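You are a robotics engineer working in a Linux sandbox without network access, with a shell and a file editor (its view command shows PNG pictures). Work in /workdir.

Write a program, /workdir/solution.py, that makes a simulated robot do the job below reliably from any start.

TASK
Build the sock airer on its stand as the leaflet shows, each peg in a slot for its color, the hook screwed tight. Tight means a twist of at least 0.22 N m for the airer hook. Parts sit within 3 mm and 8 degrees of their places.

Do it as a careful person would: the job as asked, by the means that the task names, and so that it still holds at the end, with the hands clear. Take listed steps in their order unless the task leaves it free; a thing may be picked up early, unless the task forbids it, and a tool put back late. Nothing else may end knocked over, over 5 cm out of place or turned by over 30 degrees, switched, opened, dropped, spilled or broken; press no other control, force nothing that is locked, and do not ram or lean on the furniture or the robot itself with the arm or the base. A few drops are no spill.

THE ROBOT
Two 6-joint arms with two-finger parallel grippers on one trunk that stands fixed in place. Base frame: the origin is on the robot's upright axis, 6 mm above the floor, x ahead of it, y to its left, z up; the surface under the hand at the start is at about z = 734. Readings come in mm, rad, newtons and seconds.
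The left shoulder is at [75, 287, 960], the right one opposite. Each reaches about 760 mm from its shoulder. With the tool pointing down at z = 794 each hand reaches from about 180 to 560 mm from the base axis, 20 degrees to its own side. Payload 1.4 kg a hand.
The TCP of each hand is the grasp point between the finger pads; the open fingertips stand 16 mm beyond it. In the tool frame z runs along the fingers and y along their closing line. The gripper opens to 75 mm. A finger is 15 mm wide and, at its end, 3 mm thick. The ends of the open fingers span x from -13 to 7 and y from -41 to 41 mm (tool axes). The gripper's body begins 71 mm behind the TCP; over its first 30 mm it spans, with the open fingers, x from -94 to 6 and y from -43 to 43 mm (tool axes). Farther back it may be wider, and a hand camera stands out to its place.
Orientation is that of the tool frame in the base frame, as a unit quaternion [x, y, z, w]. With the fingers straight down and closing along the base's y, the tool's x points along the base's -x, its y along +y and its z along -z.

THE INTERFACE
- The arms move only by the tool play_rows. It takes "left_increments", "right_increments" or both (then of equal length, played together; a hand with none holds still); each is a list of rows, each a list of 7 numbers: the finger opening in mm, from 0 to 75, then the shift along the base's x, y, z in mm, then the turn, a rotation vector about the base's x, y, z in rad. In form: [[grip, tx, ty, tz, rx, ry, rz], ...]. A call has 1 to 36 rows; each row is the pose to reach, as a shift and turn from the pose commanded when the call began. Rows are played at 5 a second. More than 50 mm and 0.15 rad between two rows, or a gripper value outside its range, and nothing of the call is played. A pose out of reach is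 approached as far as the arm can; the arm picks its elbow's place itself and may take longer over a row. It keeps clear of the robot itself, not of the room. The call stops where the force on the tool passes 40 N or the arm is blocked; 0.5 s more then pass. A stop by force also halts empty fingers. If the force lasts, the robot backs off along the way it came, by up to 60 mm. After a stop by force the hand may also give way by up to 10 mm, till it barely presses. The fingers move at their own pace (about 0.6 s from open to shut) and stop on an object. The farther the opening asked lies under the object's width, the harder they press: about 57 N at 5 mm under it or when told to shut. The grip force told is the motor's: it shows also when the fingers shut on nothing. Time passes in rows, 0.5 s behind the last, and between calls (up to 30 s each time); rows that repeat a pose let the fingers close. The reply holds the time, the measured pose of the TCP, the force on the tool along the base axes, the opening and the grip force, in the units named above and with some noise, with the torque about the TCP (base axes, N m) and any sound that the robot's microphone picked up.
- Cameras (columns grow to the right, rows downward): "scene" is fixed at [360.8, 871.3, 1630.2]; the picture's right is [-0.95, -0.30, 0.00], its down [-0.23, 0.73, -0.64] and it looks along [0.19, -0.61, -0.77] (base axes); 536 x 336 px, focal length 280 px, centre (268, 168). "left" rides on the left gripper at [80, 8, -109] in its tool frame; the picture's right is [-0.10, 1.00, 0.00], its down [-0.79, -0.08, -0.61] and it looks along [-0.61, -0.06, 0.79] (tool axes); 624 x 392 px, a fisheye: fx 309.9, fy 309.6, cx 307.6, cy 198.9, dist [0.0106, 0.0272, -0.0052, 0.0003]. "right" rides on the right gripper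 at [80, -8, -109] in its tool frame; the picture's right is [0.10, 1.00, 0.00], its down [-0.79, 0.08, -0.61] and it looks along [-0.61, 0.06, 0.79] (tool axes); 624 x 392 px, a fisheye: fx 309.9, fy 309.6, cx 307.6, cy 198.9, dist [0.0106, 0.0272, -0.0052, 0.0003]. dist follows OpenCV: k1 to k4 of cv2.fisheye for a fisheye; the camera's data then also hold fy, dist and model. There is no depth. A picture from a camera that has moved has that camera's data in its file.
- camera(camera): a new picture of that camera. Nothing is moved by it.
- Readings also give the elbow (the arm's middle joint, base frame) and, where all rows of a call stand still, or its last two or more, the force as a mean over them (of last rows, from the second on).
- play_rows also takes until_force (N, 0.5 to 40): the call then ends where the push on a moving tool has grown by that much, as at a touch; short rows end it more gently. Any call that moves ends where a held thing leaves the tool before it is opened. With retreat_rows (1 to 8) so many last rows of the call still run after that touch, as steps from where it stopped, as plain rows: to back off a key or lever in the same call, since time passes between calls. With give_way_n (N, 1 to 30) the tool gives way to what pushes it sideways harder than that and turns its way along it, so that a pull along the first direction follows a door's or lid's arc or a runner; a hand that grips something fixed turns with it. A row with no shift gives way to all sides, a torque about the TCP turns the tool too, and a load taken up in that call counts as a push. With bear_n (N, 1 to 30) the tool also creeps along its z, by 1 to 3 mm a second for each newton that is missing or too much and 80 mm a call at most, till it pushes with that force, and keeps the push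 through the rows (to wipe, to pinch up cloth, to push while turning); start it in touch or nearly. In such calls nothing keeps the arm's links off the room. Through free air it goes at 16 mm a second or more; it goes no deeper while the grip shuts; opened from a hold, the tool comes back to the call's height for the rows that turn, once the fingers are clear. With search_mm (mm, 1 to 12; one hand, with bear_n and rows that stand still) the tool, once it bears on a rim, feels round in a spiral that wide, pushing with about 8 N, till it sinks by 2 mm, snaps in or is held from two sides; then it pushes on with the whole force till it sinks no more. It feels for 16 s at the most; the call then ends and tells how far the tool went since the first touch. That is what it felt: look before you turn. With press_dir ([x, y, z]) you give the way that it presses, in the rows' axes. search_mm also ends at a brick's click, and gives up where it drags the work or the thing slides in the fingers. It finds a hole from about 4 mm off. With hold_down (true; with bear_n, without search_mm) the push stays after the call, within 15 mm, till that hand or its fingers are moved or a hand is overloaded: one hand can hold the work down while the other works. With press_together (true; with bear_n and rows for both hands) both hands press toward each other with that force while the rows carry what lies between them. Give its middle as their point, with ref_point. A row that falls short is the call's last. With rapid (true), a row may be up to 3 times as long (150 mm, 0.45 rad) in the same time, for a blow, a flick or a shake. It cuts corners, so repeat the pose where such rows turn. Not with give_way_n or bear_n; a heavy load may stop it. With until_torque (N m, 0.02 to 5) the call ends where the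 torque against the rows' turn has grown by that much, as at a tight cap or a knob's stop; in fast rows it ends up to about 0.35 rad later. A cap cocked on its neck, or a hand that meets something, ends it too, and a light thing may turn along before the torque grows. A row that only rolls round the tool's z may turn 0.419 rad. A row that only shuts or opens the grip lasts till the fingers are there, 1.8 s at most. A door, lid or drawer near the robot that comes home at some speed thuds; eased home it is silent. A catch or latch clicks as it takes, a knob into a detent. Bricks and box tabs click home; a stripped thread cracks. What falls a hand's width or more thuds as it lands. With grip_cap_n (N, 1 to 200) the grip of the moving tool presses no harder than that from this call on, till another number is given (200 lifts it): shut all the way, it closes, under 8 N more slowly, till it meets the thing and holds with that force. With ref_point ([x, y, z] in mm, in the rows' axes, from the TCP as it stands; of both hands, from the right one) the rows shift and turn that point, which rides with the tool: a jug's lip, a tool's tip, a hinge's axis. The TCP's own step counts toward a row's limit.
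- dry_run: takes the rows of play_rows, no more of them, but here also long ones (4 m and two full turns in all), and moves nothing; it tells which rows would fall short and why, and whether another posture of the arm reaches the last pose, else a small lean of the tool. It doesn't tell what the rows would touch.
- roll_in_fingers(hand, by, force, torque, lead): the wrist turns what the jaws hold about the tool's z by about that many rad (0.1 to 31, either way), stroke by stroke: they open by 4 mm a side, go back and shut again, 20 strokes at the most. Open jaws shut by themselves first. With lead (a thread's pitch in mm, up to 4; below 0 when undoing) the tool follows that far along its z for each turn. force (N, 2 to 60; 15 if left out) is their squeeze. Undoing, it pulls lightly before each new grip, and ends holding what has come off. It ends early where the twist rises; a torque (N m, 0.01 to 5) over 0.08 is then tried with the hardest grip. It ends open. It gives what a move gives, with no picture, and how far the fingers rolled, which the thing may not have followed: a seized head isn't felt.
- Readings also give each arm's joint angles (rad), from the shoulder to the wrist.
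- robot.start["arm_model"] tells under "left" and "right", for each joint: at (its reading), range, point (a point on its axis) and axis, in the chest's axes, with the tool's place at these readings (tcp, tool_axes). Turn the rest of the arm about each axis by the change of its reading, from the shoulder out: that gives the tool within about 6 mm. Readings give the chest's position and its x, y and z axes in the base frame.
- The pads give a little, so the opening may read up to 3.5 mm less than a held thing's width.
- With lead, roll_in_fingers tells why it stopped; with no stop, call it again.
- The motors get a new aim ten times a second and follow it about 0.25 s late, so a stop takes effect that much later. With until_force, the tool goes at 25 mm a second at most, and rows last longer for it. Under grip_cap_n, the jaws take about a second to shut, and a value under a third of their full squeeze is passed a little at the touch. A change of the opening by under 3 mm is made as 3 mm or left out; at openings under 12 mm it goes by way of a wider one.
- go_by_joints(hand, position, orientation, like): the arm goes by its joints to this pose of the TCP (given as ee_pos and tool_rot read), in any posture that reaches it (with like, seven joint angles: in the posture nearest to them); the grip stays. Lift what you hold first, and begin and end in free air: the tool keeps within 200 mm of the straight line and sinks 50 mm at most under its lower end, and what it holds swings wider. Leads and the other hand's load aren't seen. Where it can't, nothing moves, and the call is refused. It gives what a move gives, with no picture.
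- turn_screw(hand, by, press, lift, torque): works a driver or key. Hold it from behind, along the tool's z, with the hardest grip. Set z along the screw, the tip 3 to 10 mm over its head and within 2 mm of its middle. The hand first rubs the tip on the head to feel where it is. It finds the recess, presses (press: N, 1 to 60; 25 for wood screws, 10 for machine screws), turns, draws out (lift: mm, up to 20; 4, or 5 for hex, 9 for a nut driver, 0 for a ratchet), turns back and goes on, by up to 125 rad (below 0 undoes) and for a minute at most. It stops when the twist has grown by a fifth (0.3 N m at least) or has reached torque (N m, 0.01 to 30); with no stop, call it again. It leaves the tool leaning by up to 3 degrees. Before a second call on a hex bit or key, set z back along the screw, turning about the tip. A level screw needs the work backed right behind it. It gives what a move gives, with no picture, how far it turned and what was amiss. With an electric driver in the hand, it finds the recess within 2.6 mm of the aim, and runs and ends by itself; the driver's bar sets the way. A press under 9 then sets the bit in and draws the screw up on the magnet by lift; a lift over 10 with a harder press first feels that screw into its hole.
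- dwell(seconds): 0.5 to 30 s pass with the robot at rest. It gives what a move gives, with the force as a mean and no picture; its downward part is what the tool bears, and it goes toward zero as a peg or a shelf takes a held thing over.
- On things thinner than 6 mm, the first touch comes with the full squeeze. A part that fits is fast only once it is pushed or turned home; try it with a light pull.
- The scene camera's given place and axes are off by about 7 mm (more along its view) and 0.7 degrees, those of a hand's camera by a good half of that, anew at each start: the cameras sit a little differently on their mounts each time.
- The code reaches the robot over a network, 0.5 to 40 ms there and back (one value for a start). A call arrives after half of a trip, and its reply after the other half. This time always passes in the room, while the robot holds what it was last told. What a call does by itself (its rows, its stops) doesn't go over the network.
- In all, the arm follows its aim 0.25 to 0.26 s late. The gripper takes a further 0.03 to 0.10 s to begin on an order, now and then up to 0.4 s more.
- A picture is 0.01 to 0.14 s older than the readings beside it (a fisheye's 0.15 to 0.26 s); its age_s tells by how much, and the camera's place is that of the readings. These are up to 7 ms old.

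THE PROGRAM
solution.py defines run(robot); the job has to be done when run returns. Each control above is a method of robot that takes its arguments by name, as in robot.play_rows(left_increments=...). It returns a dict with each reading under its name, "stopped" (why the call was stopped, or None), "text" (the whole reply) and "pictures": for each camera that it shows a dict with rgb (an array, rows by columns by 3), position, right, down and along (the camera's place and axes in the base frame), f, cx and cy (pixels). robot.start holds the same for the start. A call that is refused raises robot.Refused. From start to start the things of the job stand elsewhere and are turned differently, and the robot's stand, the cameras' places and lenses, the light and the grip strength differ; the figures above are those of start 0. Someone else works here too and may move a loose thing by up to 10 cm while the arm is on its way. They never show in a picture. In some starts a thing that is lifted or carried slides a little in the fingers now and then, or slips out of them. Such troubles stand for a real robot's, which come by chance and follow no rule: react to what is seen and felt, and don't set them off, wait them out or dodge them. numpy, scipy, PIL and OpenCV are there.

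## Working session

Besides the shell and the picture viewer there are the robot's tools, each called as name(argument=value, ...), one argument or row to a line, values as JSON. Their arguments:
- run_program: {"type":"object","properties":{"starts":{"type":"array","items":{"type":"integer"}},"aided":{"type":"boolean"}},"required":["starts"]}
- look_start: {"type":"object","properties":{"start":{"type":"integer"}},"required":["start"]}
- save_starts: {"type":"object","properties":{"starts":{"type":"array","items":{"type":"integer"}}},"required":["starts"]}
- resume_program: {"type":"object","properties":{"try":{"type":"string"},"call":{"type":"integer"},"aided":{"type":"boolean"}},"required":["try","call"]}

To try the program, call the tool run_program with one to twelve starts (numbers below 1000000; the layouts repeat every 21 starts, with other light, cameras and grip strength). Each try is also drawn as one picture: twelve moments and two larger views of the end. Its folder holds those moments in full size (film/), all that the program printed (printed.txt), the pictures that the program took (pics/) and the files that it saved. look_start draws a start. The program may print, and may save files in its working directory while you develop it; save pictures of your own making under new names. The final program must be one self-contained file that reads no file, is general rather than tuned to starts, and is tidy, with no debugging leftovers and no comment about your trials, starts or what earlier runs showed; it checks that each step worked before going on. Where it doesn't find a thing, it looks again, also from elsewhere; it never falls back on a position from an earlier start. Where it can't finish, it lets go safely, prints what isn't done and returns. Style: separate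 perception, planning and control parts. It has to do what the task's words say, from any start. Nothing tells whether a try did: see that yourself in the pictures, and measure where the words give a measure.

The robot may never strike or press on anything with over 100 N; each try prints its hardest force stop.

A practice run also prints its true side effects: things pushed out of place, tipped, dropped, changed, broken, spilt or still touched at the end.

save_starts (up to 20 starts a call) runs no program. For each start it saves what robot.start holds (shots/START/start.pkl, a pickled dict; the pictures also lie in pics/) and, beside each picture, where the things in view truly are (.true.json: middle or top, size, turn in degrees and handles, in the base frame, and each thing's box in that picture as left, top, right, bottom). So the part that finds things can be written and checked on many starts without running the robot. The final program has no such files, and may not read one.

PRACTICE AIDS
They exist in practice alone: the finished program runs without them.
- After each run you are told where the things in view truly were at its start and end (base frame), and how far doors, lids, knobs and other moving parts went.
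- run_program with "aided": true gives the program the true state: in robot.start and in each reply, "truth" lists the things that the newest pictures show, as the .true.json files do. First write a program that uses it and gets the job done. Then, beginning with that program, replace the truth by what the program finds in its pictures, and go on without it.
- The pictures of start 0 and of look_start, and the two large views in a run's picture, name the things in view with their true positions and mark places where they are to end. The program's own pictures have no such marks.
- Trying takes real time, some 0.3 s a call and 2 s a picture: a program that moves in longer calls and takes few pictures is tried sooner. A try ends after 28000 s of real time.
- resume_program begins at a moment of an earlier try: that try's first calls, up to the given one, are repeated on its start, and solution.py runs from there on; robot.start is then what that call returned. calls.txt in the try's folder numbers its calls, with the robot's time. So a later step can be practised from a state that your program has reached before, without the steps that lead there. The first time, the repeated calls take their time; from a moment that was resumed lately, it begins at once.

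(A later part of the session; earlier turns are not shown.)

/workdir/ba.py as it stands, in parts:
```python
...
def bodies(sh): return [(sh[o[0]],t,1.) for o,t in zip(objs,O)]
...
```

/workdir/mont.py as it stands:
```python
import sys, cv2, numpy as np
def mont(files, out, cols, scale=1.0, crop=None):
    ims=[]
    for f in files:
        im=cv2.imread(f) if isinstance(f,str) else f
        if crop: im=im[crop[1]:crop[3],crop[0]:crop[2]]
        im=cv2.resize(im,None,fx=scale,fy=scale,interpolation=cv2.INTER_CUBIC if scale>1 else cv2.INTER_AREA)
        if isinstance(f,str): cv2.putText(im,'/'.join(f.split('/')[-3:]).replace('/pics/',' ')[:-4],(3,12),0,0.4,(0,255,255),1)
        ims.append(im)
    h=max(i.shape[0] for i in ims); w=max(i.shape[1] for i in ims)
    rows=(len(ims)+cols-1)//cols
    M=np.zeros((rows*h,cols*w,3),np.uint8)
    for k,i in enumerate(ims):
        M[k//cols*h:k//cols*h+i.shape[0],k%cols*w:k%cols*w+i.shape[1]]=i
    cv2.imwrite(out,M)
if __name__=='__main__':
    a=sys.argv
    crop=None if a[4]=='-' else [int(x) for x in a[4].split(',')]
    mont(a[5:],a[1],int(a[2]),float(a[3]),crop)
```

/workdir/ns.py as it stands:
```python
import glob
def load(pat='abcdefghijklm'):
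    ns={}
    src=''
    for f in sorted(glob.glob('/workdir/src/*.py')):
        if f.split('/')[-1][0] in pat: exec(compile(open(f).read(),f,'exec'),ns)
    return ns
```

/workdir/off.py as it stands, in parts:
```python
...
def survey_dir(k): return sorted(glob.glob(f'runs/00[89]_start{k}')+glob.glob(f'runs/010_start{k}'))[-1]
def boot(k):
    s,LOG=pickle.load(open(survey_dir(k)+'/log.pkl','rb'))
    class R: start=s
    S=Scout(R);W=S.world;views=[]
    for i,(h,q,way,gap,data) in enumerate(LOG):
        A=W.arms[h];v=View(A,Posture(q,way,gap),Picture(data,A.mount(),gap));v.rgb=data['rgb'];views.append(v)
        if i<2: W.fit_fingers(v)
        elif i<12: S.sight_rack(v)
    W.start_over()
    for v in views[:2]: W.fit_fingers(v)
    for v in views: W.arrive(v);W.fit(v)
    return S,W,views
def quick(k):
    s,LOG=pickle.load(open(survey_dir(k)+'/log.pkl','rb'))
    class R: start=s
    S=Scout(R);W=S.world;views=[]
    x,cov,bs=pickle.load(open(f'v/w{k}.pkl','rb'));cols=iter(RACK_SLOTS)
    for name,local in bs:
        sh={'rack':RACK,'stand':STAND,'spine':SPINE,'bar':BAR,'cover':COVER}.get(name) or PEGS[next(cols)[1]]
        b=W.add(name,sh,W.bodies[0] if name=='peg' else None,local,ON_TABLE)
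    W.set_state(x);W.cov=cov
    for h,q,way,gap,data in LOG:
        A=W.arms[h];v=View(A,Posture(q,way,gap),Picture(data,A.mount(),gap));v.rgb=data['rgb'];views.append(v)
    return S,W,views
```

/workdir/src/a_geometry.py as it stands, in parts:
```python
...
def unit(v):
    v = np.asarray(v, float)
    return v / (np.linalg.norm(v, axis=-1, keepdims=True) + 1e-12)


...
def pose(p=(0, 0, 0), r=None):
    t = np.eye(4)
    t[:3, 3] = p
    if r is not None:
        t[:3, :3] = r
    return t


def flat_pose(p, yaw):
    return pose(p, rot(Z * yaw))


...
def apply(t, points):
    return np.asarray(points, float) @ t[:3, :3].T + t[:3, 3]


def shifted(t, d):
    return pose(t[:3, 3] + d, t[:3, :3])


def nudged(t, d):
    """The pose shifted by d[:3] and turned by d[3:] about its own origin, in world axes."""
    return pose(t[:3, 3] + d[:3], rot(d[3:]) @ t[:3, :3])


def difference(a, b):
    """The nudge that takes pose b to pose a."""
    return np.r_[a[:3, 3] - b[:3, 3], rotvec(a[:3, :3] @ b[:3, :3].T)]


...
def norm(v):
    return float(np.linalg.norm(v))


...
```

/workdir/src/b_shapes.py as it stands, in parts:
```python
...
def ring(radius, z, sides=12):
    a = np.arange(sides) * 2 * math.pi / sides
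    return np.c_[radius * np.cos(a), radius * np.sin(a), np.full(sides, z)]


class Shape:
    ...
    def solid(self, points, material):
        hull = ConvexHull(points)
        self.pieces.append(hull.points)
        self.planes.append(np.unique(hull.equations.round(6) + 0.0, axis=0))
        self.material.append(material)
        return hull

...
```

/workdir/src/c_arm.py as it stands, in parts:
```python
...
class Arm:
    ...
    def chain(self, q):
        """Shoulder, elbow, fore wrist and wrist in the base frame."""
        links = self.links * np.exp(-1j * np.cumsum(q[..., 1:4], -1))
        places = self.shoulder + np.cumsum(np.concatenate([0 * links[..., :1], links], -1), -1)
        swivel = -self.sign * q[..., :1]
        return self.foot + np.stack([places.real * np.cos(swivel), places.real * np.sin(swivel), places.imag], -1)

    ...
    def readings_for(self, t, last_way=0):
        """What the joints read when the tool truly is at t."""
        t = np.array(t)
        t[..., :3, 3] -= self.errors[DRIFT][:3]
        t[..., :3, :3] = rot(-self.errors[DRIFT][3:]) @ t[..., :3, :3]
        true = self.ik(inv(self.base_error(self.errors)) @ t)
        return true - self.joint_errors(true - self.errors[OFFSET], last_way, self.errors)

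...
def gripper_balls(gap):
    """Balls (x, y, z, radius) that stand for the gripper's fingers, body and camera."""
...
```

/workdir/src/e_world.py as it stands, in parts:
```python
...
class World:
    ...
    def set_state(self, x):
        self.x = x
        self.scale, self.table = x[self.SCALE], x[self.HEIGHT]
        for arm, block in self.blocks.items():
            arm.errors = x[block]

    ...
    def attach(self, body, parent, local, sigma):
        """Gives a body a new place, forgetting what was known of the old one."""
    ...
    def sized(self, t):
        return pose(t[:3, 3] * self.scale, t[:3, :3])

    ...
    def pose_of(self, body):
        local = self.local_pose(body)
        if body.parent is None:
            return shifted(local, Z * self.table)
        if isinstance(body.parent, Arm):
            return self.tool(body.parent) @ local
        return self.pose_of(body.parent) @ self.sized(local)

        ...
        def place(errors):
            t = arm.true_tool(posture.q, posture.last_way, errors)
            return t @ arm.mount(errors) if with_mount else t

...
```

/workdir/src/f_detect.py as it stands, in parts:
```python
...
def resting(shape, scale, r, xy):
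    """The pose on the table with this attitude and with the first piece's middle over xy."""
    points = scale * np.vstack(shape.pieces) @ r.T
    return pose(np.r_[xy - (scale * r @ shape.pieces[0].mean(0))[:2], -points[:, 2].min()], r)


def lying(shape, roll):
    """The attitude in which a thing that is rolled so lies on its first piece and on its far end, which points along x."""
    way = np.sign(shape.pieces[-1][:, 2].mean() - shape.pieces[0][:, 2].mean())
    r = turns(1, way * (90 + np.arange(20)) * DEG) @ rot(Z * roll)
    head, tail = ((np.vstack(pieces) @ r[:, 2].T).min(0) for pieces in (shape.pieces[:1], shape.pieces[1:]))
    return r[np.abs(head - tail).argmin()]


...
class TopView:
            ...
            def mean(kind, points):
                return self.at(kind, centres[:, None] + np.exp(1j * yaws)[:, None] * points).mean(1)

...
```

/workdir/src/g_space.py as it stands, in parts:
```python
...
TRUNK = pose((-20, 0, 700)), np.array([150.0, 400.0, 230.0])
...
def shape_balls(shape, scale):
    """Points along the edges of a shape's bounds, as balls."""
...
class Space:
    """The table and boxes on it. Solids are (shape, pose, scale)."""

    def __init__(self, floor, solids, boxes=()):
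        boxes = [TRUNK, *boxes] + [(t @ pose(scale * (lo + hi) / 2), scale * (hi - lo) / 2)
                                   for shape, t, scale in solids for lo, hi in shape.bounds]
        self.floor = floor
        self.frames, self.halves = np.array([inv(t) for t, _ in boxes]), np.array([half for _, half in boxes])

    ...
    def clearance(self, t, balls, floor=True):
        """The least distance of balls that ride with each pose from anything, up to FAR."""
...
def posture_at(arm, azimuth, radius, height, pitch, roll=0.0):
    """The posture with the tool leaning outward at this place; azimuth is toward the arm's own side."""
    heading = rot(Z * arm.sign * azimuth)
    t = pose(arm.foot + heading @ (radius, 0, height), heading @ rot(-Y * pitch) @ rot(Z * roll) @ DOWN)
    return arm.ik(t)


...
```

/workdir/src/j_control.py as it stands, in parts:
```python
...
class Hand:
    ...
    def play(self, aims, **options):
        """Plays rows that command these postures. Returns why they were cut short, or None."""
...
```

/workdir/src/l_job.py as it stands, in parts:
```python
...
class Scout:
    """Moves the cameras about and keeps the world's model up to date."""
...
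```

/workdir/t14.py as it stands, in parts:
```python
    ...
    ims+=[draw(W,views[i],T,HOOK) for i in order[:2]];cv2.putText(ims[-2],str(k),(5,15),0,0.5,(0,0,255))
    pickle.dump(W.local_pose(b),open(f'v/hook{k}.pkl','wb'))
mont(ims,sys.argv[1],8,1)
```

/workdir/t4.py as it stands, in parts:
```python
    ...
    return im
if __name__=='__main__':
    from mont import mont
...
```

```bash
cd /workdir && cat > src/h_grasps.py <<'E'
# =============================================================================
# Planning 2: ways to hold a part, and which of them take it from where it is to where it belongs.
# =============================================================================

JAW_PLAY = 12.0
TIP_REACH, TIP_HALF_WIDTH = 15.5, 6.0
REGRASP_COST = 3.0


@dataclass
class Grasps:
    """Tool poses in the part's frame, what speaks against each, and the part's width between the pads."""
    tools: np.ndarray
    costs: np.ndarray
    width: float

    @staticmethod
    def pinch(points, closings, up, tilts, room, width):
        """Pinches at these points, with the tool tilted about the closing line and its tips at most `room` under the point."""
        tools, costs = [], []
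        for (point, cost), closing, side, tilt in itertools.product(points, closings, (1, -1), np.asarray(tilts) * DEG):
            y = side * unit(closing - up * (closing @ up))
            r = np.c_[np.cross(y, -up), y, -up] @ rot(Y * tilt)
            back = max(3.0, TIP_REACH + (TIP_HALF_WIDTH * abs(math.sin(tilt)) - room) / math.cos(tilt))
            tools.append(pose(point - back * r[:, 2], r))
            costs.append(cost + 0.8 * (tilt + 10 * DEG) ** 2)
        return Grasps(np.array(tools), np.array(costs), width)

    def pick(self, keep):
        return Grasps(self.tools[keep], self.costs[keep], self.width)


def grasps_for(shape, scale, up):
    """How a part can be pinched while this direction of its frame points up."""
    tilts = range(-56, 57, 4)
    if shape is HOOK:
        points = [(scale * Z * KNOB_HEIGHT / 2, 0)]
        if up[2] > 0.8:
            closings = ring(1, 0, 36)[5:14]
            grasps = Grasps.pinch(points, closings, Z, tilts, scale * KNOB_HEIGHT / 2 - 2, 1.95 * scale * KNOB_RADIUS)
        else:
            grasps = Grasps.pinch(points, [np.cross(up, Z)], up, tilts, scale * KNOB_RADIUS - 5, 1.95 * scale * KNOB_RADIUS)
    elif shape in PEGS.values():
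        points = [(scale * Z * CAP[2] / 2, 0)]
        across = int(abs(up[1]) < 0.7)
        room = CAP[2 if up[2] > 0.7 else 1 - across] * scale / 2 - 2.5
        grasps = Grasps.pinch(points, [np.eye(3)[across]], up, tilts, room, CAP[across] * scale)
    else:
        half, height = shape.bounds[0, 1, 0] - 9, shape.bounds[0, 1, 2]
        points = [(scale * np.array([x, 0, height / 2]), (x / 110) ** 2) for x in np.linspace(-half, half, 2 * round(half / 14) + 1)]
        grasps = Grasps.pinch(points, [Y], Z * np.sign(up[2]), range(-56, 57, 7), scale * height / 2 - 2, scale * STRIP_WIDTH)
    alone = Space(-np.inf, [(shape, np.eye(4), scale)], fixtures=())
    return grasps.pick(alone.clearance(grasps.tools, gripper_balls(grasps.width + JAW_PLAY)) > 1.5)


@dataclass(eq=False)
class Station:
    """A pose in which a part is taken or put down. The hand goes straight up or down by `lift` there."""
    place: np.ndarray
    lift: float
    cost: float = 0.0
    about: object = None


def reach_costs(arm, tools, lifts):
    """What speaks against working at these tool poses and straight above them; infinite out of reach."""
    cost = 0
    for share in (0, 1):
        raised = tools.copy()
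        raised[..., 2, 3] += share * lifts
        q = arm.readings_for(raised)
        slack = arm.slack(q)
        wrist = np.linalg.norm((arm.chain(q)[..., 3, :] - arm.foot)[..., :2], axis=-1)
        strain = 2 * np.maximum(0, 0.9 - q[..., 2]) + 3 * np.maximum(0, 0.25 - slack) + 0.3 * (q[..., 4] - math.pi / 2) ** 2
        cost = np.maximum(cost, np.where((slack > 0.05) & (wrist > 170), strain, np.inf))
    return cost


def plan_route(arms, grasps, space, sources, goals, stops=(), most_legs=3):
    """The cheapest chain of legs (arm, grasp, from, to) from a source to a goal by way of stops, and its cost."""
    stations = [*sources, *goals, *stops]
    places, lifts, fees = (np.array([getattr(station, k) for station in stations]) for k in ('place', 'lift', 'cost'))
    tools = places[:, None] @ grasps.tools
    table = np.concatenate([reach_costs(arm, tools, lifts[:, None]) + grasps.costs / 2 for arm in arms], 1) + fees[:, None]
    first, last, between = np.split(np.arange(len(stations)), [len(sources), len(sources) + len(goals)])
    balls, count, checked = gripper_balls(grasps.width + JAW_PLAY), len(grasps.tools), set()
    tips = balls[:, 2] > 8

    def check(station, grasp):
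        checked.add((station, grasp))
        tool = tools[station, grasp]
        room = space.clearance(np.array([shifted(tool, Z * lifts[station] * share) for share in (0, 0.5, 1)]), balls[~tips]).min()
        free = min(room, space.clearance(tool, balls[tips]) + 0.5) > 2
        table[station, grasp::count] += 0.12 * max(0, 10 - room) if free else np.inf

    while True:
        rows, arrived, trail, best = first, np.zeros(len(first)), [], (np.inf, None)
        for _ in range(most_legs if len(between) else 1):
            options = arrived[:, None] + table[rows]
            holding = options.min(0)
            origin = rows[options.argmin(0)]
            ends = holding + table[last]
            if ends.min() < best[0]:
                goal, way = np.unravel_index(ends.argmin(), ends.shape)
                legs = [(origin[way], way, last[goal])]
                for earlier_origin, ways in trail[::-1]:
                    stop = legs[0][0]
                    legs.insert(0, (earlier_origin[ways[stop - between[0]]], ways[stop - between[0]], stop))
                best = ends.min(), legs
            if not len(between) or best[0] < holding.min() + REGRASP_COST:
                break
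            options = holding + table[between]
            trail.append((origin, options.argmin(1)))
            rows, arrived = between, options.min(1) + REGRASP_COST
        if best[1] is None:
            return np.inf, None
        open_points = {(station, way % count) for a, way, b in best[1] for station in (a, b)} - checked
        if not open_points:
            return best[0], [(arms[way // count], grasps.tools[way % count], stations[a], stations[b]) for a, way, b in best[1]]
        for station, grasp in open_points:
            check(station, grasp)
E
python3 - <<'E'
s=open('/workdir/src/g_space.py').read()
s=s.replace('''    def __init__(self, floor, solids, boxes=()):
        boxes = [TRUNK, *boxes] + [''','''    def __init__(self, floor, solids, fixtures=(TRUNK,)):
        boxes = [*fixtures] + [''').replace('''                                   for shape, t, scale in solids for lo, hi in shape.bounds]''','''                               for shape, t, scale in solids for lo, hi in shape.bounds]''')
open('/workdir/src/g_space.py','w').write(s)
E
cat > t15.py <<'E'
from off import *
def layout(k):
    s,LOG=pickle.load(open(survey_dir(k)+'/log.pkl','rb'))
    W=World(s,734);x,cov,bs=pickle.load(open(f'v/w{k}.pkl','rb'));cols=iter(RACK_SLOTS)
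    if k in(9,17):
        bs=list(bs);i=[n for n,_ in bs].index('spine');a,b=bs[i][1],bs[i+3][1];bs[i]=('spine',b);bs[i+3]=('bar',shifted(a,a[:3,0]*np.sign(a[0,0])*30))
    for name,local in bs:
        sh={'rack':RACK,'stand':STAND,'spine':SPINE,'bar':BAR,'cover':COVER}.get(name) or PEGS[next(cols)[1]]
        b=W.add(name,sh,W.bodies[0] if name=='peg' else None,local,ON_TABLE)
    W.set_state(x);W.cov=cov
    h=pickle.load(open(f'v/hook{k}.pkl','rb'));c=apply(h,Z*8)
    yaw={8:-83*DEG,16:165*DEG}.get(k,math.atan2(h[1,2],h[0,2]))
    W.add('hook',HOOK,None,resting(HOOK,W.scale,rot(Z*yaw)@lying(HOOK,70*DEG),c[:2]),ON_TABLE)
    return W
def desc(W,legs,cost):
    if legs is None: return 'NONE'
    return '%.1f['%cost+' '.join('%s x%d t%d'%(a.side[0],g[0,3],math.degrees(math.asin(np.clip((s.place@g)[2,0],-1,1)))*-1) for a,g,s,e in legs)+']'
if __name__=='__main__':
  for k in map(int,sys.argv[1:]):
    W=layout(k);B=lambda n:[b for b in W.bodies if b.name==n];arms=list(W.arms.values());s=W.scale;t0=time.time();out=[]
    st=B('stand')[0];ST=W.pose_of(st)
    if ST[0,1]<0: ST=ST@flat_pose((0,0,0),math.pi)
    def space(wo=()): return Space(W.table,[W.solid(b) for b in W.bodies if b not in wo])
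    def stops(b,sp):
        P=W.pose_of(b);rng=np.random.default_rng(0);res=[];balls=shape_balls(b.shape,s)
        for _ in range(1500):
            t=pose(apply(ST,(rng.uniform(-750,650),rng.uniform(-200,100),0))*(1,1,0)+Z*P[2,3],rot(Z*rng.uniform(0,6.283))@P[:3,:3])
            if apply(inv(ST)@t,balls[:,:3])[:,1].min()>-210 and sp.clearance(t,balls,False)>15: res.append(Station(t,30))
            if len(res)>=150: break
        return res
    def do(bs,parent,local,lift,yaws=(0,180)):
        b=bs[0];P=W.pose_of(b);G=grasps_for(b.shape,s,P[2,:3]);sp=space(bs if len(bs)==1 else ())
        goals=[Station(W.pose_of(parent)@W.sized(local)@flat_pose((0,0,0),y*DEG),lift) for y in yaws]
        src=[Station(W.pose_of(x),30,about=x) for x in bs]
        c,legs=plan_route(arms,G,sp,src,goals)
        if c>4.5: c,legs=plan_route(arms,G,sp,src,goals,stops(b,sp))
        out.append(b.name[:2]+':'+desc(W,legs,c))
        if legs is None: out.append('(src %.1f goal %.1f)'%(plan_route(arms,G,sp,src,src)[0],plan_route(arms,G,sp,goals,goals)[0]))
        x=legs[0][2].about if legs else b
        W.attach(x,parent,local,ON_TABLE);return x
    spine=do(B('spine'),st,pose((0,0,75)),30)
    bars=B('bar')
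    for x in (0,-100,100): bars.remove(do(bars,spine,flat_pose((x,0,14),math.pi/2),41 if x==0 else 30))
    do(B('cover'),spine,pose((0,0,26)),29)
    print(k,' '.join(out),'%.0fs'%(time.time()-t0),flush=True)
E
(python3 t15.py 0 1 2 3 4 5 6 7 8 9 10 > v/o1.txt 2>&1 &  python3 t15.py 11 12 13 14 15 16 17 18 19 20 > v/o2.txt 2>&1; wait); cat v/o1.txt v/o2.txt
```

```text
0 sp:4.6[l x2 t14 r x-95 t41] ba:0.6[l x-32 t20] ba:0.7[l x-34 t27] ba:0.7[l x52 t41] co:NONE (src inf goal 1.1) 3s
1 sp:0.0[l x-2 t14] ba:0.6[l x32 t21] ba:0.7[l x-34 t27] ba:0.7[l x37 t42] co:1.7[r x-49 t41] 1s
2 sp:0.0[l x1 t6] ba:0.6[l x-31 t20] ba:0.6[l x-31 t20] ba:0.1[l x-31 t20] co:1.1[r x-74 t42] 1s
3 sp:0.0[l x-1 t6] ba:0.6[l x40 t6] ba:0.6[l x-32 t20] ba:NONE (src inf goal 0.1) co:1.8[l x93 t-6] 2s
4 sp:0.0[l x-1 t7] ba:0.6[l x34 t20] ba:0.6[l x-34 t20] ba:0.1[l x-34 t20] co:1.2[r x-79 t34] 1s
5 sp:0.0[l x1 t7] ba:0.6[l x34 t21] ba:0.6[l x34 t20] ba:0.4[l x-38 t34] co:NONE (src inf goal 0.0) 2s
6 sp:0.0[l x-1 t7] ba:0.6[l x31 t20] ba:0.7[l x32 t27] ba:0.3[l x32 t27] co:1.4[r x-48 t41] 1s
7 sp:0.3[l x41 t0] ba:0.6[l x-31 t20] ba:0.6[l x-31 t20] ba:0.1[l x-31 t20] co:NONE (src inf goal 0.0) 2s
8 sp:0.1[l x-4 t21] ba:0.6[l x30 t21] ba:0.6[l x-32 t28] ba:0.5[l x-36 t41] co:1.6[r x-71 t41] 1s
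9 sp:0.2[l x21 t27] ba:0.6[l x-34 t20] ba:0.6[l x-34 t20] ba:0.1[l x-34 t20] co:0.4[r x-36 t35] 1s
10 sp:0.0[l x1 t7] ba:0.6[l x31 t20] ba:0.6[l x31 t20] ba:0.4[l x46 t27] co:NONE (src inf goal 0.0) 2s
11 sp:0.0[l x16 t13] ba:0.6[l x31 t20] ba:0.7[r x-44 t21] ba:0.3[l x46 t27] co:0.2[r x-19 t27] 1s
12 sp:0.0[l x-2 t14] ba:0.6[l x-31 t20] ba:0.6[l x-31 t20] ba:0.1[l x-31 t20] co:10.3[r x-36 t42 r x-90 t-7 l x-110 t35] 3s
13 sp:2.5[r x-132 t41] ba:0.7[l x-33 t27] ba:0.9[l x37 t41] ba:0.1[l x31 t20] co:2.2[r x-110 t42] 1s
14 sp:2.0[l x-24 t42] ba:0.6[l x35 t28] ba:0.8[l x51 t34] ba:0.9[l x81 t41] co:6.4[r x1 t6 r x118 t-41] 2s
15 sp:0.7[l x48 t35] ba:0.6[l x31 t20] ba:0.6[l x31 t20] ba:0.2[l x44 t20] co:0.2[r x-42 t20] 1s
16 sp:4.8[l x16 t14 r x92 t42] ba:0.7[l x35 t34] ba:0.8[l x37 t41] ba:0.6[l x37 t42] co:NONE (src inf goal 1.2) 3s
17 sp:0.0[l x-1 t6] ba:0.6[l x-32 t20] ba:0.6[l x39 t7] ba:0.3[l x34 t27] co:1.5[l x-27 t42] 1s
18 sp:0.3[l x15 t7] ba:0.6[l x33 t20] ba:0.6[l x33 t20] ba:0.7[l x-91 t27] co:7.3[r x-88 t-35 r x-48 t35] 3s
19 sp:0.5[l x22 t35] ba:0.6[l x-33 t20] ba:0.9[l x51 t34] ba:0.9[l x106 t28] co:1.0[r x-42 t41] 1s
20 sp:0.0[l x-1 t7] ba:0.6[l x31 t20] ba:0.6[l x31 t20] ba:0.2[l x33 t27] co:NONE (src inf goal 0.0) 2s
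```

```bash
cd /workdir && cat > solution.py <<'E'
import sys,time,pickle,os
os.environ['OMP_NUM_THREADS']='1'
sys.path.insert(0,'/workdir')
import ns
globals().update({k:v for k,v in ns.load().items() if not k.startswith('_')})
def run(robot):
    s=Scout(robot);out=[]
    for hand,r,p in ((s.hands[0],520,25),(s.hands[1],400,5),(s.hands[0],380,-10)):
        s.go(hand,posture_at(hand.arm,10*DEG,r,930,p*DEG))
        a0=hand.aim.copy();L=[]
        for d in [0,-.03,-.024,-.018,-.012,-.008,-.004,0,.002,.004,.006,.008,.01,.012,.02,.03,.028,.026,.024,.022,.02,.016,.012,.008,.004,0,-.004]:
            hand.play(np.array([a0+d]));L.append(np.r_[d,hand.q-a0])
        out.append(np.array(L))
    pickle.dump(out,open('band.pkl','wb'))
E
```

```text
(no output)
```

run_program(
  starts=[1,2,4],
)

```text
start 1: the program crashed; ended at 49 s after 57 calls; force stops 0; side effects: none; picture: runs/011_start1/film.png
truly, at the start (base frame, mm): airer spine middle [566.0, 324.0, 755.0], turned -1.0 degrees; cross bar middle [481.0, 219.0, 737.0], turned 11.0 degrees; cross bar middle [559.0, 590.0, 737.0], turned -30.0 degrees; cross bar middle [596.0, 436.0, 737.0], turned 168.0 degrees; cover strip middle [585.0, -79.0, 736.0], turned 89.0 degrees; red hanging peg middle [451.0, -277.0, 774.0], turned -96.0 degrees; red hanging peg middle [359.0, -213.0, 774.0], turned -96.0 degrees; yellow hanging peg middle [316.0, -155.0, 774.0], turned -96.0 degrees; yellow hanging peg middle [304.0, -260.0, 774.0], turned -96.0 degrees; yellow hanging peg middle [347.0, -319.0, 774.0], turned -96.0 degrees; yellow hanging peg middle [414.0, -166.0, 774.0], turned -96.0 degrees; yellow hanging peg middle [402.0, -271.0, 774.0], turned -96.0 degrees; yellow hanging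 peg middle [445.0, -330.0, 774.0], turned -96.0 degrees; blue hanging peg middle [310.0, -207.0, 774.0], turned -96.0 degrees; blue hanging peg middle [298.0, -313.0, 774.0], turned -96.0 degrees; blue hanging peg middle [365.0, -160.0, 774.0], turned -96.0 degrees
truly, at the end (base frame, mm): airer spine middle [566.0, 324.0, 755.0], turned -1.0 degrees; cross bar middle [481.0, 219.0, 737.0], turned 11.0 degrees; cross bar middle [559.0, 590.0, 737.0], turned -30.0 degrees; cross bar middle [596.0, 436.0, 737.0], turned 168.0 degrees; cover strip middle [585.0, -79.0, 736.0], turned 89.0 degrees; red hanging peg middle [451.0, -277.0, 774.0], turned -96.0 degrees; red hanging peg middle [359.0, -213.0, 774.0], turned -96.0 degrees; yellow hanging peg middle [316.0, -155.0, 774.0], turned -96.0 degrees; yellow hanging peg middle [304.0, -260.0, 774.0], turned -96.0 degrees; yellow hanging peg middle [347.0, -319.0, 774.0], turned -96.0 degrees; yellow hanging peg middle [414.0, -166.0, 774.0], turned -96.0 degrees; yellow hanging peg middle [402.0, -271.0, 774.0], turned -96.0 degrees; yellow hanging peg middle [445.0, -330.0, 774.0], turned -96.0 degrees; blue hanging peg middle [310.0, -207.0, 774.0], turned -96.0 degrees; blue hanging peg middle [298.0, -313.0, 774.0], turned -96.0 degrees; blue hanging peg middle [365.0, -160.0, 774.0], turned -96.0 degrees
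Traceback (most recent call last):
  File "solution.py", line 9, in run
    s.go(hand,posture_at(hand.arm,10*DEG,r,930,p*DEG))
    ~~~~^^^^^^^^^^^^^^^^^^^^^^^^^^^^^^^^^^^^^^^^^^^^^^
  File "/workdir/src/l_job.py", line 34, in go
    raise Trouble(trouble)
Trouble: short

start 2: the program crashed; ended at 48 s after 57 calls; force stops 0; side effects: none; picture: runs/011_start2/film.png
truly, at the start (base frame, mm): airer spine middle [392.0, 339.0, 757.0], turned -15.0 degrees; cross bar middle [425.0, 442.0, 741.0], turned 0.0 degrees; cross bar middle [531.0, 505.0, 741.0], turned -174.0 degrees; cross bar middle [502.0, 675.0, 741.0], turned 33.0 degrees; cover strip middle [736.0, -73.0, 740.0], turned 8.0 degrees; red hanging peg middle [444.0, -194.0, 776.0], turned -87.0 degrees; red hanging peg middle [346.0, -148.0, 776.0], turned -87.0 degrees; yellow hanging peg middle [295.0, -98.0, 776.0], turned -87.0 degrees; yellow hanging peg middle [301.0, -202.0, 776.0], turned -87.0 degrees; yellow hanging peg middle [351.0, -251.0, 776.0], turned -87.0 degrees; yellow hanging peg middle [391.0, -94.0, 776.0], turned -87.0 degrees; yellow hanging peg middle [396.0, -197.0, 776.0], turned -87.0 degrees; yellow hanging peg middle [447.0, -246.0, 776.0], turned -87.0 degrees; blue hanging peg middle [298.0, -150.0, 776.0], turned -87.0 degrees; blue hanging peg middle [303.0, -253.0, 776.0], turned -87.0 degrees; blue hanging peg middle [343.0, -96.0, 776.0], turned -87.0 degrees
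truly, at the end (base frame, mm): airer spine middle [392.0, 339.0, 757.0], turned -15.0 degrees; cross bar middle [425.0, 442.0, 741.0], turned 0.0 degrees; cross bar middle [531.0, 505.0, 741.0], turned -174.0 degrees; cross bar middle [502.0, 675.0, 741.0], turned 33.0 degrees; cover strip middle [736.0, -73.0, 740.0], turned 8.0 degrees; red hanging peg middle [444.0, -194.0, 776.0], turned -87.0 degrees; red hanging peg middle [346.0, -148.0, 776.0], turned -87.0 degrees; yellow hanging peg middle [295.0, -98.0, 776.0], turned -87.0 degrees; yellow hanging peg middle [301.0, -202.0, 776.0], turned -87.0 degrees; yellow hanging peg middle [351.0, -251.0, 776.0], turned -87.0 degrees; yellow hanging peg middle [391.0, -94.0, 776.0], turned -87.0 degrees; yellow hanging peg middle [396.0, -197.0, 776.0], turned -87.0 degrees; yellow hanging peg middle [447.0, -246.0, 776.0], turned -87.0 degrees; blue hanging peg middle [298.0, -150.0, 776.0], turned -87.0 degrees; blue hanging peg middle [303.0, -253.0, 776.0], turned -87.0 degrees; blue hanging peg middle [343.0, -96.0, 776.0], turned -87.0 degrees
Traceback (most recent call last):
  File "solution.py", line 9, in run
    s.go(hand,posture_at(hand.arm,10*DEG,r,930,p*DEG))
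    ~~~~^^^^^^^^^^^^^^^^^^^^^^^^^^^^^^^^^^^^^^^^^^^^^^
  File "/workdir/src/l_job.py", line 34, in go
    raise Trouble(trouble)
Trouble: short

start 4: the simulator could not run this start; take another
```

```bash
cd /workdir && tail -3 runs/011_start1/calls.txt | cut -c1-600; cat > solution.py <<'E'
import sys,time,pickle,os
os.environ['OMP_NUM_THREADS']='1'
sys.path.insert(0,'/workdir')
import ns
globals().update({k:v for k,v in ns.load().items() if not k.startswith('_')})
np.set_printoptions(precision=3,suppress=True,linewidth=200)
def run(robot):
    s=Scout(robot);out=[]
    for hand,r,p in ((s.hands[0],520,25),(s.hands[1],400,5),(s.hands[0],380,-10),(s.hands[0],330,-15)):
        q=posture_at(hand.arm,10*DEG,r,930,p*DEG)
        try: s.go(hand,q)
        except Trouble: print(q,hand.q,hand.reply['text'][:500]);continue
        a0=hand.aim.copy();L=[]
        for d in [0,-.03,-.024,-.018,-.012,-.008,-.004,0,.002,.004,.006,.008,.01,.012,.02,.03,.028,.026,.024,.022,.02,.016,.012,.008,.004,0,-.004]:
            hand.play(np.array([a0+d]));L.append(np.r_[d,hand.q-a0])
        out.append(np.array(L))
    pickle.dump(out,open('band.pkl','wb'));print(hand.arm.low,hand.arm.high)
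E
```

```text
55 45.9 s play_rows
56 46.6 s play_rows
57 48.8 s play_rows
```

run_program(
  starts=[1,4],
)

```text
start 1: the program ran to its end; ended at 70 s after 85 calls; force stops 0; side effects: none; picture: runs/012_start1/film.png
truly, at the start (base frame, mm): airer spine middle [566.0, 324.0, 755.0], turned -1.0 degrees; cross bar middle [481.0, 219.0, 737.0], turned 11.0 degrees; cross bar middle [559.0, 590.0, 737.0], turned -30.0 degrees; cross bar middle [596.0, 436.0, 737.0], turned 168.0 degrees; cover strip middle [585.0, -79.0, 736.0], turned 89.0 degrees; red hanging peg middle [451.0, -277.0, 774.0], turned -96.0 degrees; red hanging peg middle [359.0, -213.0, 774.0], turned -96.0 degrees; yellow hanging peg middle [316.0, -155.0, 774.0], turned -96.0 degrees; yellow hanging peg middle [304.0, -260.0, 774.0], turned -96.0 degrees; yellow hanging peg middle [347.0, -319.0, 774.0], turned -96.0 degrees; yellow hanging peg middle [414.0, -166.0, 774.0], turned -96.0 degrees; yellow hanging peg middle [402.0, -271.0, 774.0], turned -96.0 degrees; yellow hanging peg middle [445.0, -330.0, 774.0], turned -96.0 degrees; blue hanging peg middle [310.0, -207.0, 774.0], turned -96.0 degrees; blue hanging peg middle [298.0, -313.0, 774.0], turned -96.0 degrees; blue hanging peg middle [365.0, -160.0, 774.0], turned -96.0 degrees
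truly, at the end (base frame, mm): airer spine middle [566.0, 324.0, 755.0], turned -1.0 degrees; cross bar middle [481.0, 219.0, 737.0], turned 11.0 degrees; cross bar middle [559.0, 590.0, 737.0], turned -30.0 degrees; cross bar middle [596.0, 436.0, 737.0], turned 168.0 degrees; cover strip middle [585.0, -79.0, 736.0], turned 89.0 degrees; red hanging peg middle [451.0, -277.0, 774.0], turned -96.0 degrees; red hanging peg middle [359.0, -213.0, 774.0], turned -96.0 degrees; yellow hanging peg middle [316.0, -155.0, 774.0], turned -96.0 degrees; yellow hanging peg middle [304.0, -260.0, 774.0], turned -96.0 degrees; yellow hanging peg middle [347.0, -319.0, 774.0], turned -96.0 degrees; yellow hanging peg middle [414.0, -166.0, 774.0], turned -96.0 degrees; yellow hanging peg middle [402.0, -271.0, 774.0], turned -96.0 degrees; yellow hanging peg middle [445.0, -330.0, 774.0], turned -96.0 degrees; blue hanging peg middle [310.0, -207.0, 774.0], turned -96.0 degrees; blue hanging peg middle [298.0, -313.0, 774.0], turned -96.0 degrees; blue hanging peg middle [365.0, -160.0, 774.0], turned -96.0 degrees
[-0.175  0.824  0.91   1.583  1.571 -0.   ] [-0.175  0.813  0.922  1.534  1.571 -0.   ] time_s: 48.7
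left_ee_pos: [443.2, 367.8, 927.6]
left_tool_rot: [-0.088, 0.994, -0.006, -0.064]
left_ft_force: [-1.2, 0.4, -0.6]
left_ft_torque: [0.01, 0.0, -0.02]
left_finger_gap: 74.9
left_finger_force: 0.1
left_joint angles: [-0.175, 0.813, 0.0, 0.922, 1.534, 1.571, 0.0]
left_elbow: [269.1, 337.0, 1140.9]
left hand out of reach, approached as far as the arm can: row 7 (row 7: joint 4 at its end (1 is at the shoulder); short by 9.0 mm and 0.052 rad)
right_ee_pos: [454.9, -371.8, 929.7]
right_to
[-2.583 -1.536  0.33  -1.536  0.035 -2.059] [3.019 2.059 3.054 1.536 3.107 2.059]

start 4: the program ran to its end; ended at 70 s after 85 calls; force stops 0; side effects: none; picture: runs/012_start4/film.png
truly, at the start (base frame, mm): airer spine middle [405.0, 313.0, 765.0], turned -150.0 degrees; cross bar middle [380.0, 506.0, 746.0], turned 176.0 degrees; cross bar middle [422.0, 670.0, 746.0], turned 180.0 degrees; cross bar middle [348.0, 576.0, 746.0], turned 6.0 degrees; cover strip middle [525.0, -213.0, 745.0], turned 100.0 degrees; red hanging peg middle [471.0, -183.0, 786.0], turned -84.0 degrees; red hanging peg middle [357.0, -137.0, 786.0], turned -84.0 degrees; yellow hanging peg middle [297.0, -84.0, 786.0], turned -84.0 degrees; yellow hanging peg middle [310.0, -201.0, 786.0], turned -84.0 degrees; yellow hanging peg middle [370.0, -253.0, 786.0], turned -84.0 degrees; yellow hanging peg middle [404.0, -73.0, 786.0], turned -84.0 degrees; yellow hanging peg middle [417.0, -189.0, 786.0], turned -84.0 degrees; yellow hanging peg middle [477.0, -241.0, 786.0], turned -84.0 degrees; blue hanging peg middle [303.0, -142.0, 786.0], turned -84.0 degrees; blue hanging peg middle [316.0, -259.0, 786.0], turned -84.0 degrees; blue hanging peg middle [351.0, -78.0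, 786.0], turned -84.0 degrees
truly, at the end (base frame, mm): airer spine middle [405.0, 313.0, 765.0], turned -150.0 degrees; cross bar middle [380.0, 506.0, 746.0], turned 176.0 degrees; cross bar middle [422.0, 670.0, 746.0], turned 180.0 degrees; cross bar middle [348.0, 576.0, 746.0], turned 6.0 degrees; cover strip middle [525.0, -213.0, 745.0], turned 100.0 degrees; red hanging peg middle [471.0, -183.0, 786.0], turned -84.0 degrees; red hanging peg middle [357.0, -137.0, 786.0], turned -84.0 degrees; yellow hanging peg middle [297.0, -84.0, 786.0], turned -84.0 degrees; yellow hanging peg middle [310.0, -201.0, 786.0], turned -84.0 degrees; yellow hanging peg middle [370.0, -253.0, 786.0], turned -84.0 degrees; yellow hanging peg middle [404.0, -73.0, 786.0], turned -84.0 degrees; yellow hanging peg middle [417.0, -189.0, 786.0], turned -84.0 degrees; yellow hanging peg middle [477.0, -241.0, 786.0], turned -84.0 degrees; blue hanging peg middle [303.0, -142.0, 786.0], turned -84.0 degrees; blue hanging peg middle [316.0, -259.0, 786.0], turned -84.0 degrees; blue hanging peg middle [351.0, -78.0, 786.0], turned -84.0 degrees
[-0.175  0.823  0.91   1.583  1.571 -0.   ] [-0.177  0.812  0.927  1.517  1.569  0.   ] time_s: 49.0
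left_ee_pos: [446.1, 368.7, 925.8]
left_tool_rot: [-0.089, 0.994, -0.006, -0.056]
left_ft_force: [0.4, 0.6, -0.7]
left_ft_torque: [0.0, -0.07, 0.03]
left_finger_gap: 74.9
left_finger_force: 0.0
left_joint angles: [-0.178, 0.812, 0.0, 0.927, 1.517, 1.569, 0.0]
left_elbow: [268.0, 336.9, 1142.0]
left hand out of reach, approached as far as the arm can: row 7 (row 7: joint 4 at its end (1 is at the shoulder); short by 9.0 mm and 0.052 rad)
right_ee_pos: [455.1, -370.4, 929.2]
right_too
[-2.583 -1.536  0.33  -1.536  0.035 -2.059] [3.019 2.059 3.054 1.536 3.107 2.059]
```

```bash
cd /workdir && sed -i 's/^    return arm.ik(t)$/    return np.clip(arm.ik(t), arm.low + 0.1, arm.high - 0.1)/' src/g_space.py && python3 - <<'E'
import pickle,numpy as np
np.set_printoptions(precision=1,suppress=True,linewidth=200)
for k in (1,4):
    out=pickle.load(open(f'runs/012_start{k}/band.pkl','rb'))
    if k==1: print(np.c_[out[0][:,0],out[0][:,1:]-out[0][:,:1]]*1000)
    for L in out:
        e=(L[:,:1]-L[:,1:])*1000;up=e[8:16].mean(0);dn=e[23:].mean(0);print(k,'band',(up-dn)/2,'sag',(up+dn)/2,'sd',e[8:16].std(0))
E
```

```text
[[  0.    3.5 -11.3   9.7   2.2   0.3   3.1]
 [-30.    3.1   9.1  -4.1   2.8   2.4   2.1]
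 [-24.    0.8   6.  -16.8   8.6  -3.5  -4. ]
 [-18.   -3.3   1.5  -6.7   1.   -6.4   1. ]
 [-12.   -4.    0.6  -3.    0.6  -5.5  -4.9]
 [ -8.   -2.4  -0.6  -5.    3.7  -3.7   1.1]
 [ -4.   -5.3  -2.4   0.8  -4.6  -4.4  -5. ]
 [  0.   -4.   -4.2  -8.    2.4  -4.5  -6.9]
 [  2.   -5.6  -1.5  -5.2   3.3  -8.7  -8.9]
 [  4.   -6.   -4.    5.3  -5.9  -8.5  -8.9]
 [  6.   -4.   -5.5   3.5  -4.   -2.9  -3.8]
 [  8.   -6.1  -7.6   1.4  -6.   -4.8  -5.9]
 [ 10.   -4.8  -5.3  -5.6   1.   -6.6  -6.9]
 [ 12.   -5.9  -0.3  -2.    2.5  -8.6  -8.9]
 [ 20.   -1.3  -4.   -2.7   4.1  -2.4  -1. ]
 [ 30.   -4.2  -2.   -6.3   5.5  -3.4  -7. ]
 [ 28.   -0.7   0.8  -5.9   7.5  -1.6   0.1]
 [ 26.   -1.4   2.5  -6.    4.6  -1.7   0.1]
 [ 24.    0.1   3.    3.1  -2.5   0.5   2.1]
 [ 22.    0.9   6.3   2.5   2.2   2.2   4.1]
 [ 20.    2.3   1.4   6.8  -2.6   4.4   6.1]
 [ 16.    3.5   1.9   4.   -3.    6.3   0.1]
 [ 12.    3.8   4.5   7.8  -2.5   7.2   4.1]
 [  8.    0.7   8.4   1.8   4.4   1.3   6.1]
 [  4.    3.1   7.2  -5.5   6.2   6.1   3.2]
 [  0.    5.    4.8   2.9   2.3   9.5   3.1]
 [ -4.    0.5  -5.5  19.2  -9.2   0.3  -0.9]]
1 band [3.5 3.7 3.  0.4 5.  4.6] sag [ 1.2  0.  -1.6 -0.5  0.7  1.8] sd [1.5 2.2 4.1 4.4 2.5 2.6]
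1 band [1.9 4.4 1.7 2.4 5.4 2.7] sag [ 0.3 -2.6 -0.1  0.5 -0.3  0.2] sd [2.5 2.2 5.1 1.6 1.9 3.4]
1 band [ 4.3  6.  -0.8  4.3  3.5  3.9] sag [  0.3   0.1 -13.6   9.6   0.9   0.5] sd [1.7 3.1 4.9 5.1 1.7 1.1]
4 band [ 2.3  6.  -2.1  3.1  3.9  3.5] sag [-0.1 -1.  -3.   1.4  0.  -1.1] sd [1.2 1.7 7.3 5.1 2.7 2.6]
4 band [ 3.   7.2 -0.5  3.3  4.3  4.2] sag [-0.7 -3.8  1.1 -1.3  0.2 -0.6] sd [1.2 2.5 4.  3.6 1.7 2. ]
4 band [ 1.5  3.   1.5 -3.3  4.1  2. ] sag [  0.8  13.7 -26.   13.8   1.6   2.1] sd [4.4 6.6 4.6 8.4 4.5 4.3]
```

```bash
cd /workdir && cat > solution.py <<'E'
import sys,time,pickle,os
os.environ['OMP_NUM_THREADS']='1'
sys.path.insert(0,'/workdir')
import ns
globals().update({k:v for k,v in ns.load().items() if not k.startswith('_')})
np.set_printoptions(precision=3,suppress=True,linewidth=200)
def run(robot):
    s=Scout(robot);out=[];rng=np.random.default_rng(0)
    for hand,r,p in ((s.hands[0],560,35),(s.hands[1],430,10)):
        A=hand.arm;q=posture_at(A,10*DEG,r,930,p*DEG);s.go(hand,q)
        for rep in range(4):
          for gain,rows in ((1,1),(0.5,1),(0.8,3)):
            T=shifted(A.fk(q),rng.normal(0,4,3));L=[]
            hand.play(np.array([A.ik(T)]*2))
            for it in range(8):
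                d=difference(T,A.fk(hand.q));L.append(d)
                hand.play(np.array([A.ik(nudged(A.fk(hand.aim),gain*d))]*rows))
            # descent
            a=A.fk(hand.aim)
            for k in range(4):
                hand.play(np.array([A.ik(shifted(a,-Z*(k*6+j*2))) for j in (1,2,3)]));L.append(difference(shifted(T,-Z*(k*6+6)),A.fk(hand.q)))
            out.append((gain,rows,np.array(L)))
    pickle.dump(out,open('band.pkl','wb'))
E
```

```text
(no output)
```

run_program(
  starts=[5],
)

```text
start 5: the program ran to its end; ended at 306 s after 314 calls; force stops 0; side effects: none; picture: runs/013_start5/film.png
truly, at the start (base frame, mm): airer spine middle [483.0, 338.0, 764.0], turned -19.0 degrees; cross bar middle [513.0, 459.0, 745.0], turned 174.0 degrees; cross bar middle [516.0, 529.0, 745.0], turned -6.0 degrees; cross bar middle [589.0, 662.0, 745.0], turned -154.0 degrees; cover strip middle [736.0, -174.0, 744.0], turned 127.0 degrees; red hanging peg middle [488.0, -189.0, 785.0], turned -91.0 degrees; red hanging peg middle [381.0, -129.0, 785.0], turned -91.0 degrees; yellow hanging peg middle [329.0, -70.0, 785.0], turned -91.0 degrees; yellow hanging peg middle [327.0, -186.0, 785.0], turned -91.0 degrees; yellow hanging peg middle [380.0, -245.0, 785.0], turned -91.0 degrees; yellow hanging peg middle [436.0, -72.0, 785.0], turned -91.0 degrees; yellow hanging peg middle [434.0, -188.0, 785.0], turned -91.0 degrees; yellow hanging peg middle [487.0, -246.0, 785.0], turned -91.0 degrees; blue hanging peg middle [328.0, -128.0, 785.0], turned -91.0 degrees; blue hanging peg middle [326.0, -244.0, 785.0], turned -91.0 degrees; blue hanging peg middle [382.0, -71.0, 785.0], turned -91.0 degrees
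truly, at the end (base frame, mm): airer spine middle [483.0, 338.0, 764.0], turned -19.0 degrees; cross bar middle [513.0, 459.0, 745.0], turned 174.0 degrees; cross bar middle [516.0, 529.0, 745.0], turned -6.0 degrees; cross bar middle [589.0, 662.0, 745.0], turned -154.0 degrees; cover strip middle [736.0, -174.0, 744.0], turned 127.0 degrees; red hanging peg middle [488.0, -189.0, 785.0], turned -91.0 degrees; red hanging peg middle [381.0, -129.0, 785.0], turned -91.0 degrees; yellow hanging peg middle [329.0, -70.0, 785.0], turned -91.0 degrees; yellow hanging peg middle [327.0, -186.0, 785.0], turned -91.0 degrees; yellow hanging peg middle [380.0, -245.0, 785.0], turned -91.0 degrees; yellow hanging peg middle [436.0, -72.0, 785.0], turned -91.0 degrees; yellow hanging peg middle [434.0, -188.0, 785.0], turned -91.0 degrees; yellow hanging peg middle [487.0, -246.0, 785.0], turned -91.0 degrees; blue hanging peg middle [328.0, -128.0, 785.0], turned -91.0 degrees; blue hanging peg middle [326.0, -244.0, 785.0], turned -91.0 degrees; blue hanging peg middle [382.0, -71.0, 785.0], turned -91.0 degrees
```

```bash
cd /workdir && python3 - <<'E'
import pickle,numpy as np
np.set_printoptions(precision=1,suppress=True,linewidth=200)
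out=pickle.load(open('runs/013_start5/band.pkl','rb'))
for g in (1,0.5,0.8):
    L=np.array([o[2] for o in out if o[0]==g]);print(g)
    print(np.linalg.norm(L[...,:2],axis=2));print('z',np.sqrt((L[...,2]**2).mean(0)),'deg',np.degrees(np.sqrt((L[...,3:]**2).sum(2).mean(0))))
E
```

```text
1
[[1.4 0.9 1.1 0.6 1.5 0.5 0.4 0.6 0.6 0.4 0.5 1.3]
 [3.1 2.  1.  0.3 0.5 0.6 0.1 1.1 0.5 1.2 1.  0.4]
 [0.3 0.4 0.2 0.1 0.1 0.2 1.1 0.5 0.2 1.5 0.7 0.4]
 [2.9 0.7 1.2 1.5 1.6 1.4 1.4 0.8 1.1 0.7 0.2 0.8]
 [0.8 0.3 0.  0.3 0.8 0.4 0.8 0.1 1.7 1.7 1.5 0.3]
 [1.9 1.1 0.1 0.5 0.4 0.5 0.8 0.5 0.3 0.2 1.  0.3]
 [0.6 1.  0.7 1.8 1.2 1.  0.4 0.3 1.  2.2 1.2 0.6]
 [1.  0.8 0.6 0.4 1.6 0.2 0.3 0.4 1.5 0.5 1.4 1.3]]
z [4.1 2.  1.4 0.5 1.3 2.2 2.3 1.6 2.2 2.8 3.1 3.2] deg [0.5 0.3 0.3 0.2 0.2 0.3 0.3 0.2 0.3 0.4 0.4 0.4]
0.5
[[1.2 0.7 0.5 0.3 0.3 0.4 0.4 0.5 0.7 0.2 0.9 1. ]
 [2.2 0.3 0.7 0.7 0.5 0.5 1.4 1.1 0.8 1.1 0.5 0.4]
 [2.  1.2 0.2 0.3 0.2 0.  1.1 0.9 0.9 1.2 1.2 1.3]
 [1.1 0.4 0.1 1.5 0.2 0.2 0.3 0.5 0.8 0.2 0.7 0.6]
 [1.9 1.2 0.5 0.1 0.1 0.1 0.9 0.4 0.3 0.5 0.6 0.4]
 [1.3 0.6 0.7 0.7 0.8 0.6 0.3 0.5 1.7 0.5 0.8 0.6]
 [2.6 1.6 0.3 0.3 0.2 0.1 0.1 1.2 0.6 0.9 1.1 0.9]
 [0.1 0.5 0.5 0.4 0.4 0.5 0.8 0.7 1.  1.1 0.2 0.2]]
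z [3.2 1.3 1.1 0.9 0.7 0.7 1.1 0.9 1.7 2.5 1.9 2.5] deg [0.4 0.3 0.2 0.2 0.2 0.2 0.2 0.2 0.4 0.3 0.3 0.4]
0.8
[[1.2 0.5 0.5 0.3 0.3 0.4 2.  1.  0.3 1.3 0.7 0.5]
 [1.2 1.2 0.9 0.6 1.7 0.4 0.5 0.  0.2 0.6 0.4 1.1]
 [2.3 1.  0.8 0.8 0.3 0.3 0.2 0.9 0.8 1.1 0.8 1.2]
 [0.4 0.6 0.6 0.2 0.3 0.6 0.3 0.3 0.3 0.5 0.3 0.7]
 [1.6 1.  0.8 0.4 0.4 0.4 0.3 0.3 0.4 0.9 0.8 0.7]
 [2.3 1.3 0.9 1.1 0.6 1.1 1.2 0.6 0.3 0.8 0.6 0.8]
 [0.4 1.2 0.6 0.6 0.1 0.3 0.1 0.2 0.6 0.5 0.3 0.5]
 [0.5 1.1 0.2 0.5 0.4 0.3 0.3 0.7 1.1 0.3 0.9 0.8]]
z [4.1 2.  0.6 1.9 2.  1.6 1.5 0.8 1.9 2.3 2.5 3.4] deg [0.6 0.3 0.2 0.2 0.3 0.2 0.2 0.3 0.2 0.3 0.3 0.3]
```

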